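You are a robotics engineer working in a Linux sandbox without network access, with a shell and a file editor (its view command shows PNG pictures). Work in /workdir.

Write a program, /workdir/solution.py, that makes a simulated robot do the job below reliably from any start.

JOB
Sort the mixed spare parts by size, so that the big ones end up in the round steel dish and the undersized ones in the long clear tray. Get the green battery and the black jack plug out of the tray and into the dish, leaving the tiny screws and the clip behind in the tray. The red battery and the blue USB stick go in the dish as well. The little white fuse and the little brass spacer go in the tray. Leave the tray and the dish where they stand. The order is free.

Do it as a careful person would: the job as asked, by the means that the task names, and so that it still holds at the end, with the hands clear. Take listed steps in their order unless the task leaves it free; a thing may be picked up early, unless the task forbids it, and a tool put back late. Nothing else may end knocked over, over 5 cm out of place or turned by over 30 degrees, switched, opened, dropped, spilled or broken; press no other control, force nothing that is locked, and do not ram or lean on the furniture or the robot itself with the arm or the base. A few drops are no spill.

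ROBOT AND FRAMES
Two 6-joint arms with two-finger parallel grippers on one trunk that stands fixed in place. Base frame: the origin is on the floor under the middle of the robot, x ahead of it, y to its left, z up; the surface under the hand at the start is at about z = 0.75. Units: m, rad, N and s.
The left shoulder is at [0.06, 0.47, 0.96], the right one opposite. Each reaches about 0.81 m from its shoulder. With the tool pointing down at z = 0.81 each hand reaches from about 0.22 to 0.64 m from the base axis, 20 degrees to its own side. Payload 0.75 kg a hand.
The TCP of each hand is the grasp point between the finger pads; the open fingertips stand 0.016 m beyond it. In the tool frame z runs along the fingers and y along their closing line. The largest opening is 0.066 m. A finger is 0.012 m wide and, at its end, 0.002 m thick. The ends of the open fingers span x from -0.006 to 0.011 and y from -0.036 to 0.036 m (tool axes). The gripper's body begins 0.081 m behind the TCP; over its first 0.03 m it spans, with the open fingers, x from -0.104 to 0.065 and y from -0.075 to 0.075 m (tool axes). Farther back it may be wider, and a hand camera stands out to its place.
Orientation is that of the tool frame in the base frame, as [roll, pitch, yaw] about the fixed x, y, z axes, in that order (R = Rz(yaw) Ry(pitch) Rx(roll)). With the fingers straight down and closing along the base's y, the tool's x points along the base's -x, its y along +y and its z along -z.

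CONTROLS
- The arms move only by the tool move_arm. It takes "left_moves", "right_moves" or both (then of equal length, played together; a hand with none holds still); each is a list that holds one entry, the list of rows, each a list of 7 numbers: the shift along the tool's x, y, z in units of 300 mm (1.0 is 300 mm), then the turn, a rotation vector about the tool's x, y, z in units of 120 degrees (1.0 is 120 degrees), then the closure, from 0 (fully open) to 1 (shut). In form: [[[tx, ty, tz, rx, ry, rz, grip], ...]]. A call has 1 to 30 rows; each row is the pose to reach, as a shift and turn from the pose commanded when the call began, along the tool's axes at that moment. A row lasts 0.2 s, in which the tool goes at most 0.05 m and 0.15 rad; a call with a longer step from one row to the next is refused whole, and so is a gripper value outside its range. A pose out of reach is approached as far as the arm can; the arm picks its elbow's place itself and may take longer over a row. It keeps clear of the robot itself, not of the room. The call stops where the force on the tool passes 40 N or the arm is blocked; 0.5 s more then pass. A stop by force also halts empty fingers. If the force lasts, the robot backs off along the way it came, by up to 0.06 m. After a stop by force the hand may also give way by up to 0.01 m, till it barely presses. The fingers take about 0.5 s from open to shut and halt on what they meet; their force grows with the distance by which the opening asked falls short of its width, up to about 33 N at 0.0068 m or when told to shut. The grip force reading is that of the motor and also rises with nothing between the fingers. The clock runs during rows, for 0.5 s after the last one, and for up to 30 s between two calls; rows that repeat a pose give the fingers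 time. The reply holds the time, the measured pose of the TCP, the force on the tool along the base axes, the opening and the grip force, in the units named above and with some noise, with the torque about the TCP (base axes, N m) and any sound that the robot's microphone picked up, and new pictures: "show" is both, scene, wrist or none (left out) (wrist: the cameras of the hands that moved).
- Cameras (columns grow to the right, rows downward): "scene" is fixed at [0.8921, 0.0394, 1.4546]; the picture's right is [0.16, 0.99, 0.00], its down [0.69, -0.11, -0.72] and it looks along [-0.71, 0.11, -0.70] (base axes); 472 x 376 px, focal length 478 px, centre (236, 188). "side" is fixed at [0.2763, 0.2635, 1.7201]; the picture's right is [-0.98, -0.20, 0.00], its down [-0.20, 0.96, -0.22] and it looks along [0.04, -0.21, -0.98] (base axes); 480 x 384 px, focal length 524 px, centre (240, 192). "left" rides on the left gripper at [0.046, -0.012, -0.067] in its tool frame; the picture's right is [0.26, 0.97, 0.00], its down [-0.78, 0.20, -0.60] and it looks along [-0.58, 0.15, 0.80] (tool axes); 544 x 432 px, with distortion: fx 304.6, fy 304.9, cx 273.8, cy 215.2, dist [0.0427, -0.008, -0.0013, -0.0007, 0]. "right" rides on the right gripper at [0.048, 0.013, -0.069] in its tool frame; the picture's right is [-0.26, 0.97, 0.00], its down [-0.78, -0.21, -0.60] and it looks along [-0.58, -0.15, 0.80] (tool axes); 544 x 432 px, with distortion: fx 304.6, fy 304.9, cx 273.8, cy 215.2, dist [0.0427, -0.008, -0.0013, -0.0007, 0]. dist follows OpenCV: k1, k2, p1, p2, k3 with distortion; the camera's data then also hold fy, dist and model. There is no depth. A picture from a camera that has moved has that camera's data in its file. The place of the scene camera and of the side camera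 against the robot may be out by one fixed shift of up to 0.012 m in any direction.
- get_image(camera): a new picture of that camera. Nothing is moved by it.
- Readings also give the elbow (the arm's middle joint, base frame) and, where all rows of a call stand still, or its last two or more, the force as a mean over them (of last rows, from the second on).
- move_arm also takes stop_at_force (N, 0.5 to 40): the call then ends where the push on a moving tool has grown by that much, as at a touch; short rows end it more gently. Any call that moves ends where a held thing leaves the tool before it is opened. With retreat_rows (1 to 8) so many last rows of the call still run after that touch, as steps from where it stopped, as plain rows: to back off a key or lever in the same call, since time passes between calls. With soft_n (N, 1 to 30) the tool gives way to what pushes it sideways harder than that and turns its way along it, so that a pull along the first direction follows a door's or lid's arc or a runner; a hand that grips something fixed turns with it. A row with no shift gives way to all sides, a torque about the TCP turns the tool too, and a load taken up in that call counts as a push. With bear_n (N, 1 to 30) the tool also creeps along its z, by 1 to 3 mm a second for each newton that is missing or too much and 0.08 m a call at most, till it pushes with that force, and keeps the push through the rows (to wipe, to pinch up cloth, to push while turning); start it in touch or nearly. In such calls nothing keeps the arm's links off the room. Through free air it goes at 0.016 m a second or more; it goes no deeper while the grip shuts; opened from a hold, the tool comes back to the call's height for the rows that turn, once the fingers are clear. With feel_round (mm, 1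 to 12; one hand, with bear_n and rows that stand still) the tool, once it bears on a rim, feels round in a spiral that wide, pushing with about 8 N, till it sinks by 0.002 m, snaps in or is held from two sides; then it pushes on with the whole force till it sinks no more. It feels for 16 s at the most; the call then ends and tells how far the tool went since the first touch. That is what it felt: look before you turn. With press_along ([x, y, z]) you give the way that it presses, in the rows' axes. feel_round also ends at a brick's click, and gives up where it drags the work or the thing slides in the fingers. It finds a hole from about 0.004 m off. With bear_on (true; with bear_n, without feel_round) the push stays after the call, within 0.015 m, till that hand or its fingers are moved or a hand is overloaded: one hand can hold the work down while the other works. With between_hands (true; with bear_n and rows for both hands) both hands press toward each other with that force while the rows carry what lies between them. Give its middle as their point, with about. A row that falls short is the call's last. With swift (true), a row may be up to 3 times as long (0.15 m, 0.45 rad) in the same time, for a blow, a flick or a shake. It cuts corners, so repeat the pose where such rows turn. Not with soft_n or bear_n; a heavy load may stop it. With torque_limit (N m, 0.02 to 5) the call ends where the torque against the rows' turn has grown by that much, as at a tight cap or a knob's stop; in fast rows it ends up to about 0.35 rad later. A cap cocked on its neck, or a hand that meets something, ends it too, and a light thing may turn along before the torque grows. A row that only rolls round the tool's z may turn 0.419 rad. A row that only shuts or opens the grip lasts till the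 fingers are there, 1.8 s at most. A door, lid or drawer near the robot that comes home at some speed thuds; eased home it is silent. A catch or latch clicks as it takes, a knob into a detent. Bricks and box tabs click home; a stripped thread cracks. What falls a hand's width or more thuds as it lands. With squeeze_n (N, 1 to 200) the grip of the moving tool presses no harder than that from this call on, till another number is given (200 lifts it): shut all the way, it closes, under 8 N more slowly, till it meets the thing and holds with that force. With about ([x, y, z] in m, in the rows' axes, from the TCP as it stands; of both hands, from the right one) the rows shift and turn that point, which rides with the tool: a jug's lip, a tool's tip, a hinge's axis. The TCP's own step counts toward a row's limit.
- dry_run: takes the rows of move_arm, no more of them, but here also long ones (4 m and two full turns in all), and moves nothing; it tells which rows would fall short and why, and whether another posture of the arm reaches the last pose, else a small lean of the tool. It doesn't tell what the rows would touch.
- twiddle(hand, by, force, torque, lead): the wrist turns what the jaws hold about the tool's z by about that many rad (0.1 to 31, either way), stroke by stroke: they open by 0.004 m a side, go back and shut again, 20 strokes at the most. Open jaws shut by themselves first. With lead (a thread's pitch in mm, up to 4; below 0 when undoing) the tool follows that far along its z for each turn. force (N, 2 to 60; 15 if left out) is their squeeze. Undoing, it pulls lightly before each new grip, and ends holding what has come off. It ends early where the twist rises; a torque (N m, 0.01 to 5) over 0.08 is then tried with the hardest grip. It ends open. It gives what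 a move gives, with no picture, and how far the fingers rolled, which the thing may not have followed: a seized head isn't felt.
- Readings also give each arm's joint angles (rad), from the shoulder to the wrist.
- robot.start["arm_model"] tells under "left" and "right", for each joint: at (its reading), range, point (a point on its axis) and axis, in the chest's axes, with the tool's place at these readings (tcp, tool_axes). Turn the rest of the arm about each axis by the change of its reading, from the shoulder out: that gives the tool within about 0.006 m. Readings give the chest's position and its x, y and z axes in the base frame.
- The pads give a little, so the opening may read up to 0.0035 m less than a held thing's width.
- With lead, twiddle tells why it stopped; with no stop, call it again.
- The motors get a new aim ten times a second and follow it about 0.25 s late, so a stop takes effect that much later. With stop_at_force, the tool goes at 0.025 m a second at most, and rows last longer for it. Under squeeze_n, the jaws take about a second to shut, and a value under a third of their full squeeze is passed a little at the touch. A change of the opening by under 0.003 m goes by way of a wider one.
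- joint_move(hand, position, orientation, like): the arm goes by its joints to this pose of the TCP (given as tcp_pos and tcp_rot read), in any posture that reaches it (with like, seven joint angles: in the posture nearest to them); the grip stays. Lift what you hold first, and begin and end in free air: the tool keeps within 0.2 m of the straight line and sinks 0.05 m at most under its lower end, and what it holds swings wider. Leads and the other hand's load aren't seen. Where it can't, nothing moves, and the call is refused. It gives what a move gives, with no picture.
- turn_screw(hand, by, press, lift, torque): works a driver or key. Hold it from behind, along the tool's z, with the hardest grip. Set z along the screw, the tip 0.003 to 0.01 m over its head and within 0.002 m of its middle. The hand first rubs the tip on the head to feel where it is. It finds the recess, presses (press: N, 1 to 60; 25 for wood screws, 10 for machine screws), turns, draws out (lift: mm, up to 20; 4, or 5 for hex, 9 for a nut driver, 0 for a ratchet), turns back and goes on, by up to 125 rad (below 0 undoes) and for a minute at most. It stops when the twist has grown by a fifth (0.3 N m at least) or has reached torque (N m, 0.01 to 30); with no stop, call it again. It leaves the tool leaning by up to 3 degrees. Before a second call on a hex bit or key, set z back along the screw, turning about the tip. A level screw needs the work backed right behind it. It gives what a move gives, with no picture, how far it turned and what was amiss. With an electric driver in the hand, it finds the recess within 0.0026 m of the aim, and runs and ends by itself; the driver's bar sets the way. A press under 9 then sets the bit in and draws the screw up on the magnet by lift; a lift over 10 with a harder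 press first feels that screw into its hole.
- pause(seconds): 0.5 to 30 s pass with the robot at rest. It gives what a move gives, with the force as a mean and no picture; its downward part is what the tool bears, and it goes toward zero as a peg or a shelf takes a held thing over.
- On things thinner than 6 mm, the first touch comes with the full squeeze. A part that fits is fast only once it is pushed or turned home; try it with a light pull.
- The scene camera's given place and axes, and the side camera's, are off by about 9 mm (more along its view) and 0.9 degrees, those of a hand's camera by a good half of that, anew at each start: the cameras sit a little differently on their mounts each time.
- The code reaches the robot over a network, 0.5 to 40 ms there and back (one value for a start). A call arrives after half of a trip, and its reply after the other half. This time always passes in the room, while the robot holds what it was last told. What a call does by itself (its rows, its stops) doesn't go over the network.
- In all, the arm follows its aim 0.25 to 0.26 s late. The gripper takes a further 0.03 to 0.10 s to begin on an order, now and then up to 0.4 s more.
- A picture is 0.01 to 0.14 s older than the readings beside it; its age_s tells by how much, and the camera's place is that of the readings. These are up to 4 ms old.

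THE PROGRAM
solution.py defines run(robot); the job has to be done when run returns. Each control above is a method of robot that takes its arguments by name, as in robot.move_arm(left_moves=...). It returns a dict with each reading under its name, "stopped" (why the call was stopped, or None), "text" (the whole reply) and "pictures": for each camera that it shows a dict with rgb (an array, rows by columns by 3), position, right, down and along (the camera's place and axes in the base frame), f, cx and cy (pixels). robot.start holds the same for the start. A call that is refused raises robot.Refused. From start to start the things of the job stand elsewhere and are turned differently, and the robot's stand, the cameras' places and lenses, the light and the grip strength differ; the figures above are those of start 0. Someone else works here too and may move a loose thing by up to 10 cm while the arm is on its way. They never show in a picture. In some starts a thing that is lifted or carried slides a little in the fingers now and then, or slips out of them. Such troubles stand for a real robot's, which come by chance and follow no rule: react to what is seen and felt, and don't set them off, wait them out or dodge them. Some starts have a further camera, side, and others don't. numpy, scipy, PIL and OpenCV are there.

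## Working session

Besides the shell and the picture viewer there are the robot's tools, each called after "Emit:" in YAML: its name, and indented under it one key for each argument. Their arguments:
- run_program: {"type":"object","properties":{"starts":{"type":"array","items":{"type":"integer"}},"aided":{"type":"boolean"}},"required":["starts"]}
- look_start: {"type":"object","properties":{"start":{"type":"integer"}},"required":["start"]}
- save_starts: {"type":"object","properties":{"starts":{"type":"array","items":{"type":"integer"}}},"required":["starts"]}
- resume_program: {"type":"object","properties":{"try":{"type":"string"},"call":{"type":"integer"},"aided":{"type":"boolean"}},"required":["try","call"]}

Start 0 reads:
clock: 0.0
left_tcp_pos: [0.316, 0.1602, 1.0631]
left_tcp_rot: [3.131, -0.008, -3.141]
left_wrist_force: [0.1, 0.3, -1.1]
left_ft_torque: [-0.03, -0.06, 0.01]
left_finger_gap: 0.0661
left_gripper_force: 0.1
left_joint angles: [0.88, 0.155, 0.0, 1.363, 0.0, 1.637, 0.88]
left_elbow: [0.1269, 0.3889, 1.247]
right_tcp_pos: [0.3396, -0.1001, 1.0212]
right_tcp_rot: [-3.131, -0.009, -3.139]
right_wrist_force: [0.2, -0.1, 0.0]
right_ft_torque: [0.07, -0.04, -0.02]
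right_finger_gap: 0.0661
right_gripper_force: 0.1
right_joint angles: [0.923, 0.38, 0.0, 1.175, 0.0, 1.6, 0.922]
right_elbow: [0.1601, -0.337, 1.2161]
chest position: [-0.0001, 0.0001, 0.9601]
chest axes: [[1.0, -0.0002, 0.0], [0.0002, 1.0, 0.0], [0.0, 0.0, 1.0]]
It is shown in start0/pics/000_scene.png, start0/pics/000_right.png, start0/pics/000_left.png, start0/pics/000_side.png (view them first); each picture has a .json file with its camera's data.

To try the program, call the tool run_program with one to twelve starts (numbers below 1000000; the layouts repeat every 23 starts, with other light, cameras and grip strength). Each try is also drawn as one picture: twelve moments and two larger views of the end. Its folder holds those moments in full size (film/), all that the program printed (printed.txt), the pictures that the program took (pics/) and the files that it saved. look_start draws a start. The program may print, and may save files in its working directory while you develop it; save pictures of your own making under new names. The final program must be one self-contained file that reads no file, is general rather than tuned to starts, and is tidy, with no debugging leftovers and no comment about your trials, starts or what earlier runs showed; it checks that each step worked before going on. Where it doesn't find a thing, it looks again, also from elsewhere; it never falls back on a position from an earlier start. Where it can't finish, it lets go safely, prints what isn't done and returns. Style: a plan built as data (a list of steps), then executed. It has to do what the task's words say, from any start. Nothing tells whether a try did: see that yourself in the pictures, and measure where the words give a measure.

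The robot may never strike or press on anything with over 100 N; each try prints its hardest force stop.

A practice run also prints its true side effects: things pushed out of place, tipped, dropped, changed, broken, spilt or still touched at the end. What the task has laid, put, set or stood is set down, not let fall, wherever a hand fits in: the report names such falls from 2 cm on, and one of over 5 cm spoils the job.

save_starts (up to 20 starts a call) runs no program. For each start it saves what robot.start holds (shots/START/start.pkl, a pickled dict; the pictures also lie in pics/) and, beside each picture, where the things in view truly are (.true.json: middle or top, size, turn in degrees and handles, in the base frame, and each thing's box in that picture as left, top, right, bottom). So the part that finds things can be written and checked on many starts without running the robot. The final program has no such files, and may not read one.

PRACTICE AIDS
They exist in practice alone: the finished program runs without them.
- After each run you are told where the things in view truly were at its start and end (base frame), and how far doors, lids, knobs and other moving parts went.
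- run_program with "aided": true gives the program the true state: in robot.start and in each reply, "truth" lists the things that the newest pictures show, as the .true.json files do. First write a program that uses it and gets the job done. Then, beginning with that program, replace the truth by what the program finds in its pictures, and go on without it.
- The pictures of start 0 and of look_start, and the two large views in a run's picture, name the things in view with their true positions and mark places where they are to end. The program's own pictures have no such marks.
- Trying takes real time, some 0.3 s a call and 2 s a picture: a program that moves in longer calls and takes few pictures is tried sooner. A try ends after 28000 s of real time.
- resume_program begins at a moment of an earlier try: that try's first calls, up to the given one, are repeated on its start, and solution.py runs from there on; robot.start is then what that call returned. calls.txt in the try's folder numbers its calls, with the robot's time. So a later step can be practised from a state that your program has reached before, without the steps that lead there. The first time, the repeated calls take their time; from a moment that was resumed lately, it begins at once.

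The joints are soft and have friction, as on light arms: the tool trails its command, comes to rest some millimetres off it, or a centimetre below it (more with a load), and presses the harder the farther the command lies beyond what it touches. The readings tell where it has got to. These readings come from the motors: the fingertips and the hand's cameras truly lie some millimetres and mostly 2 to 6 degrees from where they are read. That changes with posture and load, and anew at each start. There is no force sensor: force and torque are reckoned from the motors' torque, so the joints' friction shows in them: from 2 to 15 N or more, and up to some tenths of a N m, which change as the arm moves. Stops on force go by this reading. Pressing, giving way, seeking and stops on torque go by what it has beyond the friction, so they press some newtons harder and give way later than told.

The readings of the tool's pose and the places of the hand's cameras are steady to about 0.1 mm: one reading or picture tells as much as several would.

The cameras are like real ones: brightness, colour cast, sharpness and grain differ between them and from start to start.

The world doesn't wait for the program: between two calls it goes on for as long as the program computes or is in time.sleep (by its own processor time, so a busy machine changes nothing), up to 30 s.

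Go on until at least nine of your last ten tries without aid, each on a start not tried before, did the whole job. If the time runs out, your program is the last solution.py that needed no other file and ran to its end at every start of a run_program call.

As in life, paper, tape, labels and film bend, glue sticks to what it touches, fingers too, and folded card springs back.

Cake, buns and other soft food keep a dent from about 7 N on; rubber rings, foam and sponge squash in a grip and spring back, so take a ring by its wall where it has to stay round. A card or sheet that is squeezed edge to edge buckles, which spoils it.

```bash
cd /workdir; ls -laR . | head -60; cat start0/pics/*.json; nproc; free -g; python3 -V; pip list 2>/dev/null
```

```text
.:
total 16
drwxr-xr-x  4 agent agent 4096 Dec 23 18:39 .
drwxr-xr-x 22 root  root  4096 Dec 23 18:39 ..
drwxr-xr-x  2 agent agent 4096 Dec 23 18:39 pics
drwxr-xr-x  3 agent agent 4096 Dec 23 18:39 start0

./pics:
total 8
drwxr-xr-x 2 agent agent 4096 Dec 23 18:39 .
drwxr-xr-x 4 agent agent 4096 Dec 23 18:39 ..

./start0:
total 12
drwxr-xr-x 3 agent agent 4096 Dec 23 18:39 .
drwxr-xr-x 4 agent agent 4096 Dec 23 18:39 ..
drwxr-xr-x 2 agent agent 4096 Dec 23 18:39 pics

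./start0/pics:
total 1328
drwxr-xr-x 2 agent agent   4096 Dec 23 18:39 .
drwxr-xr-x 3 agent agent   4096 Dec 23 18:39 ..
-rw-r--r-- 1 agent agent    272 Jan  1  1970 000_left.json
-rw-r--r-- 1 agent agent 396763 Jan  1  1970 000_left.png
-rw-r--r-- 1 agent agent    279 Jan  1  1970 000_right.json
-rw-r--r-- 1 agent agent 334836 Jan  1  1970 000_right.png
-rw-r--r-- 1 agent agent    197 Jan  1  1970 000_scene.json
-rw-r--r-- 1 agent agent 268472 Jan  1  1970 000_scene.png
-rw-r--r-- 1 agent agent    198 Jan  1  1970 000_side.json
-rw-r--r-- 1 agent agent 327905 Jan  1  1970 000_side.png
{"position": [0.2704, 0.148, 1.1301], "right": [-0.2561, 0.9665, 0.0114], "down": [0.7809, 0.2, 0.5917], "along": [0.5696, 0.1606, -0.806], "f": 304.6, "cx": 273.8, "cy": 215.2, "fy": 304.9, "dist": [0.0427, -0.008, -0.0013, -0.0007, 0], "model": "radial", "age_s": 0.098}{"position": [0.2931, -0.0868, 1.0915], "right": [0.254, 0.9671, -0.0146], "down": [0.7813, -0.1963, 0.5926], "along": [0.5702, -0.1619, -0.8053], "f": 304.6, "cx": 273.8, "cy": 215.2, "fy": 304.9, "dist": [0.0427, -0.008, -0.0013, -0.0007, 0], "model": "radial", "age_s": 0.125}{"position": [0.8921, 0.0394, 1.4546], "right": [0.1552, 0.9879, 0.0], "down": [0.6899, -0.1084, -0.7157], "along": [-0.7071, 0.1111, -0.6984], "f": 478.2, "cx": 236.0, "cy": 188.0, "age_s": 0.116}{"position": [0.2763, 0.2635, 1.7201], "right": [-0.9792, -0.203, 0.0], "down": [-0.1981, 0.9554, -0.2188], "along": [0.0444, -0.2142, -0.9758], "f": 524.1, "cx": 240.0, "cy": 192.0, "age_s": 0.099}2
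               total        used        free      shared  buff/cache   available
Mem:               3           0           3           0           0           3
Swap:              0           0           0
Python 3.13.15
```

View /workdir/start0/pics/000_scene.png

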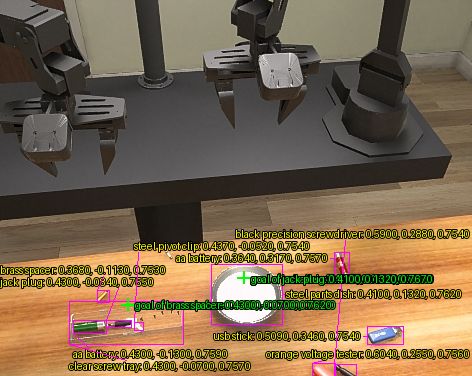

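View /workdir/start0/pics/000_right.png

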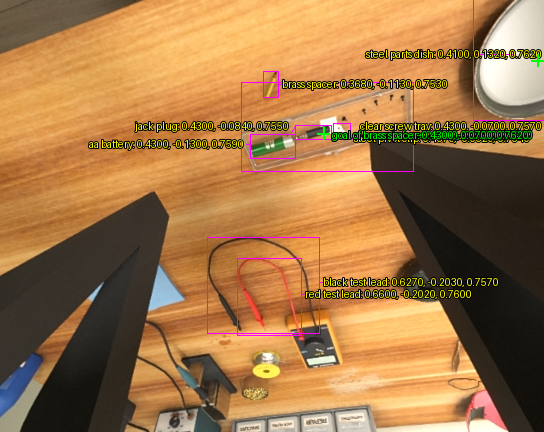

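View /workdir/start0/pics/000_left.png

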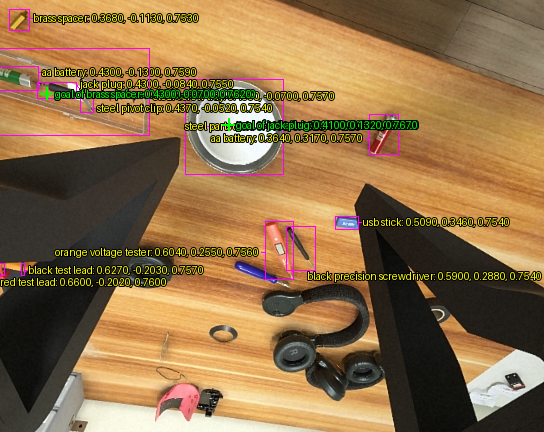

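View /workdir/start0/pics/000_side.png

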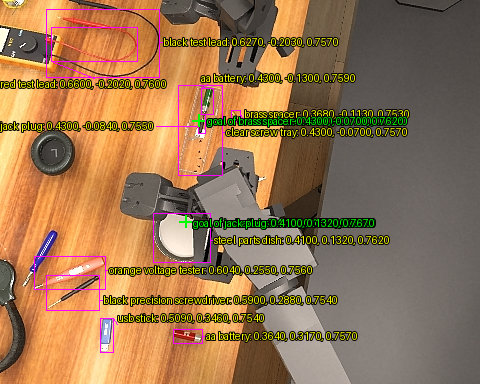

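Emit:
save_starts:
  starts: [0,1,2,3,4,5,6,7,8,9,10,11,12,13,14,15,16,17,18,19]

```text
shots/0: start.pkl, pics/000_scene.true.json, pics/000_right.true.json, pics/000_left.true.json, pics/000_side.true.json
shots/1: start.pkl, pics/000_scene.true.json, pics/000_right.true.json, pics/000_left.true.json, pics/000_side.true.json
shots/2: start.pkl, pics/000_scene.true.json, pics/000_right.true.json, pics/000_left.true.json, pics/000_side.true.json
shots/3: start.pkl, pics/000_scene.true.json, pics/000_right.true.json, pics/000_left.true.json, pics/000_side.true.json
shots/4: start.pkl, pics/000_scene.true.json, pics/000_right.true.json, pics/000_left.true.json, pics/000_side.true.json
shots/5: start.pkl, pics/000_scene.true.json, pics/000_right.true.json, pics/000_left.true.json, pics/000_side.true.json
shots/6: start.pkl, pics/000_scene.true.json, pics/000_right.true.json, pics/000_left.true.json, pics/000_side.true.json
shots/7: start.pkl, pics/000_scene.true.json, pics/000_right.true.json, pics/000_left.true.json, pics/000_side.true.json
shots/8: start.pkl, pics/000_scene.true.json, pics/000_right.true.json, pics/000_left.true.json, pics/000_side.true.json
shots/9: start.pkl, pics/000_scene.true.json, pics/000_right.true.json, pics/000_left.true.json, pics/000_side.true.json
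shots/10: start.pkl, pics/000_scene.true.json, pics/000_right.true.json, pics/000_left.true.json, pics/000_side.true.json
shots/11: start.pkl, pics/000_scene.true.json, pics/000_right.true.json, pics/000_left.true.json, pics/000_side.true.json
shots/12: start.pkl, pics/000_scene.true.json, pics/000_right.true.json, pics/000_left.true.json, pics/000_side.true.json
shots/13: start.pkl, pics/000_scene.true.json, pics/000_right.true.json, pics/000_left.true.json, pics/000_side.true.json
shots/14: start.pkl, pics/000_scene.true.json, pics/000_right.true.json, pics/000_left.true.json, pics/000_side.true.json
shots/15: start.pkl, pics/000_scene.true.json, pics/000_right.true.json, pics/000_left.true.json, pics/000_side.true.json
shots/16: start.pkl, pics/000_scene.true.json, pics/000_right.true.json, pics/000_left.true.json, pics/000_side.true.json
shots/17: start.pkl, pics/000_scene.true.json, pics/000_right.true.json, pics/000_left.true.json, pics/000_side.true.json
shots/18: start.pkl, pics/000_scene.true.json, pics/000_right.true.json, pics/000_left.true.json, pics/000_side.true.json
shots/19: start.pkl, pics/000_scene.true.json, pics/000_right.true.json, pics/000_left.true.json, pics/000_side.true.json
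```

Emit:
save_starts:
  starts: [20,21,22,23,24,25,26,27,28,29,30,31,32,33,34,35,36,37,38,39]

```text
shots/20: start.pkl, pics/000_scene.true.json, pics/000_right.true.json, pics/000_left.true.json, pics/000_side.true.json
shots/21: start.pkl, pics/000_scene.true.json, pics/000_right.true.json, pics/000_left.true.json, pics/000_side.true.json
shots/22: start.pkl, pics/000_scene.true.json, pics/000_right.true.json, pics/000_left.true.json, pics/000_side.true.json
shots/23: start.pkl, pics/000_scene.true.json, pics/000_right.true.json, pics/000_left.true.json, pics/000_side.true.json
shots/24: start.pkl, pics/000_scene.true.json, pics/000_right.true.json, pics/000_left.true.json, pics/000_side.true.json
shots/25: start.pkl, pics/000_scene.true.json, pics/000_right.true.json, pics/000_left.true.json, pics/000_side.true.json
shots/26: start.pkl, pics/000_scene.true.json, pics/000_right.true.json, pics/000_left.true.json, pics/000_side.true.json
shots/27: start.pkl, pics/000_scene.true.json, pics/000_right.true.json, pics/000_left.true.json, pics/000_side.true.json
shots/28: start.pkl, pics/000_scene.true.json, pics/000_right.true.json, pics/000_left.true.json, pics/000_side.true.json
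shots/29: start.pkl, pics/000_scene.true.json, pics/000_right.true.json, pics/000_left.true.json, pics/000_side.true.json
shots/30: start.pkl, pics/000_scene.true.json, pics/000_right.true.json, pics/000_left.true.json, pics/000_side.true.json
shots/31: start.pkl, pics/000_scene.true.json, pics/000_right.true.json, pics/000_left.true.json, pics/000_side.true.json
shots/32: start.pkl, pics/000_scene.true.json, pics/000_right.true.json, pics/000_left.true.json, pics/000_side.true.json
shots/33: start.pkl, pics/000_scene.true.json, pics/000_right.true.json, pics/000_left.true.json, pics/000_side.true.json
shots/34: start.pkl, pics/000_scene.true.json, pics/000_right.true.json, pics/000_left.true.json, pics/000_side.true.json
shots/35: start.pkl, pics/000_scene.true.json, pics/000_right.true.json, pics/000_left.true.json, pics/000_side.true.json
shots/36: start.pkl, pics/000_scene.true.json, pics/000_right.true.json, pics/000_left.true.json, pics/000_side.true.json
shots/37: start.pkl, pics/000_scene.true.json, pics/000_right.true.json, pics/000_left.true.json, pics/000_side.true.json
shots/38: start.pkl, pics/000_scene.true.json, pics/000_right.true.json, pics/000_left.true.json, pics/000_side.true.json
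shots/39: start.pkl, pics/000_scene.true.json, pics/000_right.true.json, pics/000_left.true.json, pics/000_side.true.json
```

```bash
cd /workdir; ls shots/0 shots/0/pics; cat shots/0/pics/000_scene.true.json; echo; cat shots/0/pics/000_left.true.json; echo; python3 -c "
import pickle
d=pickle.load(open('shots/0/start.pkl','rb'))
for k,v in d.items():
    if k=='pictures':
        for c,p in v.items(): print(c,{a:(b if a!='rgb' else b.shape) for a,b in p.items()})
    else: print(k,v)
"; python3 -c "
import cv2,scipy,numpy,PIL; print(cv2.__version__,scipy.__version__,numpy.__version__,PIL.__version__)"; python3 -c "import torch"; python3 -c "import sklearn"; python3 -c "import matplotlib"; which gcc g++ cc
```

```text
shots/0:
pics
start.pkl

shots/0/pics:
000_left.json
000_left.png
000_left.true.json
000_right.json
000_right.png
000_right.true.json
000_scene.json
000_scene.png
000_scene.true.json
000_side.json
000_side.png
000_side.true.json
{"time_s": 0.0, "things": [{"name": "usb stick", "centre": [0.509, 0.346, 0.754], "size": [0.058, 0.018, 0.009], "yaw": 99.0, "tilt": 0, "foot_top_z": [0.75, 0.759], "box": [367, 326, 403, 344]}, {"name": "steel parts dish", "centre": [0.41, 0.132, 0.762], "size": [0.12, 0.117, 0.024], "yaw": -137.0, "tilt": 0, "foot_top_z": [0.75, 0.774], "box": [211, 264, 282, 324]}, {"name": "aa battery", "centre": [0.364, 0.317, 0.757], "size": [0.05, 0.014, 0.015], "yaw": 0.0, "tilt": 0, "foot_top_z": [0.75, 0.764], "box": [334, 252, 349, 278]}, {"name": "aa battery", "centre": [0.43, -0.13, 0.759], "size": [0.05, 0.014, 0.015], "yaw": -90.0, "tilt": 0, "foot_top_z": [0.751, 0.766], "box": [73, 320, 106, 333]}, {"name": "jack plug", "centre": [0.43, -0.084, 0.755], "size": [0.04, 0.009, 0.008], "yaw": -90.0, "tilt": 0, "foot_top_z": [0.751, 0.759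], "box": [106, 320, 131, 327]}, {"name": "clear screw tray", "centre": [0.43, -0.07, 0.757], "size": [0.18, 0.048, 0.014], "yaw": -90.0, "tilt": 0, "foot_top_z": [0.75, 0.764], "box": [69, 301, 183, 344]}, {"name": "brass spacer", "centre": [0.368, -0.113, 0.753], "size": [0.026, 0.006, 0.005], "yaw": 139.0, "tilt": 0, "foot_top_z": [0.75, 0.755], "box": [97, 290, 109, 302]}, {"name": "steel pivot clip", "centre": [0.437, -0.052, 0.754], "size": [0.022, 0.007, 0.005], "yaw": 34.0, "tilt": 0, "foot_top_z": [0.751, 0.756], "box": [134, 322, 143, 330]}, {"name": "black test lead", "centre": [0.627, -0.203, 0.757], "corners": [[0.757, -0.15, 0.79], [0.627, -0.147, 0.752], [0.559, -0.245, 0.752], [0.661, -0.295, 0.753]], "top_z": 0.79}, {"name": "orange voltage tester", "centre": [0.604, 0.255, 0.756], "size": [0.135, 0.021, 0.013], "yaw": -146.0, "tilt": 5, "foot_top_z": [0.749, 0.764], "box": [312, 363, 335, 376]}, {"name": "black precision screwdriver", "centre": [0.59, 0.288, 0.754], "size": [0.109, 0.01, 0.01], "yaw": -135.0, "tilt": 23, "foot_top_z": [0.748, 0.761], "box": [334, 364, 356, 376]}, {"name": "red test lead", "centre": [0.66, -0.202, 0.76], "corners": [[0.757, -0.18, 0.79], [0.757, -0.18, 0.79], [0.615, -0.193, 0.752], [0.611, -0.237, 0.752]], "top_z": 0.79}]}
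{"time_s": 0.0, "things": [{"name": "usb stick", "centre": [0.509, 0.346, 0.754], "size": [0.058, 0.018, 0.009], "yaw": 99.0, "tilt": 0, "foot_top_z": [0.75, 0.759], "box": [335, 216, 358, 229]}, {"name": "steel parts dish", "centre": [0.41, 0.132, 0.762], "size": [0.12, 0.117, 0.024], "yaw": -137.0, "tilt": 0, "foot_top_z": [0.75, 0.774], "box": [185, 79, 283, 174]}, {"name": "aa battery", "centre": [0.364, 0.317, 0.757], "size": [0.05, 0.014, 0.015], "yaw": 0.0, "tilt": 0, "foot_top_z": [0.75, 0.764], "box": [369, 114, 398, 154]}, {"name": "aa battery", "centre": [0.43, -0.13, 0.759], "size": [0.05, 0.014, 0.015], "yaw": -90.0, "tilt": 0, "foot_top_z": [0.751, 0.766], "box": [-3, 66, 38, 90]}, {"name": "jack plug", "centre": [0.43, -0.084, 0.755], "size": [0.04, 0.009, 0.008], "yaw": -90.0, "tilt": 0, "foot_top_z": [0.751, 0.759], "box": [37, 82, 76, 98]}, {"name": "clear screw tray", "centre": [0.43, -0.07, 0.757], "size": [0.18, 0.048, 0.014], "yaw": -90.0, "tilt": 0, "foot_top_z": [0.75, 0.764], "box": [-4, 48, 149, 135]}, {"name": "brass spacer", "centre": [0.368, -0.113, 0.753], "size": [0.026, 0.006, 0.005], "yaw": 139.0, "tilt": 0, "foot_top_z": [0.75, 0.755], "box": [9, 9, 29, 30]}, {"name": "steel pivot clip", "centre": [0.437, -0.052, 0.754], "size": [0.022, 0.007, 0.005], "yaw": 34.0, "tilt": 0, "foot_top_z": [0.751, 0.756], "box": [80, 93, 93, 112]}, {"name": "black test lead", "centre": [0.627, -0.203, 0.757], "corners": [[0.757, -0.15, 0.79], [0.627, -0.147, 0.752], [0.559, -0.245, 0.752], [0.661, -0.295, 0.753]], "top_z": 0.79, "box": [21, 263, 24, 275]}, {"name": "orange voltage tester", "centre": [0.604, 0.255, 0.756], "size": [0.135, 0.021, 0.013], "yaw": -146.0, "tilt": 5, "foot_top_z": [0.749, 0.764], "box": [265, 221, 293, 279]}, {"name": "black precision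 screwdriver", "centre": [0.59, 0.288, 0.754], "size": [0.109, 0.01, 0.01], "yaw": -135.0, "tilt": 23, "foot_top_z": [0.748, 0.761], "box": [286, 226, 315, 270]}, {"name": "red test lead", "centre": [0.66, -0.202, 0.76], "corners": [[0.757, -0.18, 0.79], [0.757, -0.18, 0.79], [0.615, -0.193, 0.752], [0.611, -0.237, 0.752]], "top_z": 0.79, "box": [-1, 263, 4, 275]}]}
stopped None
text clock: 0.0
left_tcp_pos: [0.316, 0.1602, 1.0631]
left_tcp_rot: [3.131, -0.008, -3.141]
left_wrist_force: [0.1, 0.3, -1.1]
left_ft_torque: [-0.03, -0.06, 0.01]
left_finger_gap: 0.0661
left_gripper_force: 0.1
left_joint angles: [0.88, 0.155, 0.0, 1.363, 0.0, 1.637, 0.88]
left_elbow: [0.1269, 0.3889, 1.247]
right_tcp_pos: [0.3396, -0.1001, 1.0212]
right_tcp_rot: [-3.131, -0.009, -3.139]
right_wrist_force: [0.2, -0.1, 0.0]
right_ft_torque: [0.07, -0.04, -0.02]
right_finger_gap: 0.0661
right_gripper_force: 0.1
right_joint angles: [0.923, 0.38, 0.0, 1.175, 0.0, 1.6, 0.922]
right_elbow: [0.1601, -0.337, 1.2161]
chest position: [-0.0001, 0.0001, 0.9601]
chest axes: [[1.0, -0.0002, 0.0], [0.0002, 1.0, 0.0], [0.0, 0.0, 1.0]]
clock 0.0
left_tcp_pos [0.316, 0.1602, 1.0631]
left_tcp_rot [3.131, -0.008, -3.141]
left_wrist_force [0.1, 0.3, -1.1]
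left_ft_torque [-0.03, -0.06, 0.01]
left_finger_gap 0.0661
left_gripper_force 0.1
left_joint angles [0.88, 0.155, 0.0, 1.363, 0.0, 1.637, 0.88]
left_elbow [0.1269, 0.3889, 1.247]
right_tcp_pos [0.3396, -0.1001, 1.0212]
right_tcp_rot [-3.131, -0.009, -3.139]
right_wrist_force [0.2, -0.1, 0.0]
right_ft_torque [0.07, -0.04, -0.02]
right_finger_gap 0.0661
right_gripper_force 0.1
right_joint angles [0.923, 0.38, 0.0, 1.175, 0.0, 1.6, 0.922]
right_elbow [0.1601, -0.337, 1.2161]
chest position [-0.0001, 0.0001, 0.9601]
chest axes [[1.0, -0.0002, 0.0], [0.0002, 1.0, 0.0], [0.0, 0.0, 1.0]]
scene {'position': array([0.8921, 0.0394, 1.4546]), 'right': array([0.1552, 0.9879, 0.    ]), 'down': array([ 0.6899, -0.1084, -0.7157]), 'along': array([-0.7071,  0.1111, -0.6984]), 'f': 478.2, 'cx': 236.0, 'cy': 188.0, 'age_s': 0.116, 'rgb': (376, 472, 3)}
right {'position': array([ 0.2931, -0.0868,  1.0915]), 'right': array([ 0.254 ,  0.9671, -0.0146]), 'down': array([ 0.7813, -0.1963,  0.5926]), 'along': array([ 0.5702, -0.1619, -0.8053]), 'f': 304.6, 'cx': 273.8, 'cy': 215.2, 'fy': 304.9, 'dist': array([ 0.0427, -0.008 , -0.0013, -0.0007,  0.    ]), 'model': 'radial', 'age_s': 0.125, 'rgb': (432, 544, 3)}
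left {'position': array([0.2704, 0.148 , 1.1301]), 'right': array([-0.2561,  0.9665,  0.0114]), 'down': array([0.7809, 0.2   , 0.5917]), 'along': array([ 0.5696,  0.1606, -0.806 ]), 'f': 304.6, 'cx': 273.8, 'cy': 215.2, 'fy': 304.9, 'dist': array([ 0.0427, -0.008 , -0.0013, -0.0007,  0.    ]), 'model': 'radial', 'age_s': 0.098, 'rgb': (432, 544, 3)}
side {'position': array([0.2763, 0.2635, 1.7201]), 'right': array([-0.9792, -0.203 ,  0.    ]), 'down': array([-0.1981,  0.9554, -0.2188]), 'along': array([ 0.0444, -0.2142, -0.9758]), 'f': 524.1, 'cx': 240.0, 'cy': 192.0, 'age_s': 0.099, 'rgb': (384, 480, 3)}
arm_model {'left': {'at': [0.88017, 0.15516, 0.0, 1.36363, 0.0, 1.63712, 0.87912], 'range': [[-3.05433, 3.05433], [-1.81514, 1.22173], [0.0, 0.0], [0.03491, 3.10669], [-3.05433, 3.05433], [-1.8326, 2.19911], [-3.05433, 3.05433]], 'point': [[0.06, 0.47, -0.048], [0.06, 0.47, 0.0], [0.06, 0.47, 0.0], [0.127, 0.3889, 0.2872], [0.2543, 0.2349, 0.2976], [0.3179, 0.158, 0.3028], [0.3169, 0.1591, 0.198]], 'axis': [[0.0, 0.0, -1.0], [0.7708, 0.637, 0.0], [0.0, 0.0, 0.0], [0.7708, 0.637, 0.0], [-0.6362, 0.7698, -0.0519], [0.7708, 0.637, 0.0], [0.0092, -0.0111, 0.9999]], 'slides': [False, False, False, False, False, False, False], 'tcp': [0.3161, 0.1602, 0.103], 'tool_axes': [[-1.0, 0.0002, 0.0084], [0.0003, 0.9999, 0.0111], [-0.0084, 0.0111, -0.9999]]}, 'right': {'at': [0.92363, 0.38031, 0.0, 1.17548, 0.00017, 1.60029, 0.92153], 'range': [[-3.05433, 3.05433], [-1.81514, 1.22173], [0.0, 0.0], [0.03491, 3.10669], [-3.05433, 3.05433], [-1.8326, 2.19911], [-3.05433, 3.05433]], 'point': [[0.06, -0.47, -0.0481], [0.06, -0.47, 0.0], [0.06, -0.47, 0.0], [0.1605, -0.337, 0.2565], [0.2811, -0.1775, 0.2595], [0.3414, -0.0977, 0.261], [0.3404, -0.0989, 0.1562]], 'axis': [[0.0, 0.0, 1.0], [-0.7977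, 0.603, 0.0], [0.0, 0.0, 0.0], [-0.7977, 0.603, 0.0], [0.6029, 0.7977, 0.0151], [-0.7977, 0.603, 0.0003], [-0.0089, -0.0113, -0.9999]], 'slides': [False, False, False, False, False, False, False], 'tcp': [0.3397, -0.1, 0.0612], 'tool_axes': [[-1.0, -0.0012, 0.0081], [-0.0013, 0.9999, -0.0113], [-0.0081, -0.0113, -0.9999]]}}
4.12.0 1.16.1 2.3.5 12.3.0Traceback (most recent call last):
  File "<string>", line 1, in <module>
    import torch
ModuleNotFoundError: No module named 'torch'
Traceback (most recent call last):
  File "<string>", line 1, in <module>
    import sklearn
ModuleNotFoundError: No module named 'sklearn'
Traceback (most recent call last):
  File "<string>", line 1, in <module>
    import matplotlib
ModuleNotFoundError: No module named 'matplotlib'
which: no gcc in (/usr/local/sbin:/usr/local/bin:/usr/sbin:/usr/bin:/sbin:/bin)
which: no g++ in (/usr/local/sbin:/usr/local/bin:/usr/sbin:/usr/bin:/sbin:/bin)
which: no cc in (/usr/local/sbin:/usr/local/bin:/usr/sbin:/usr/bin:/sbin:/bin)
```

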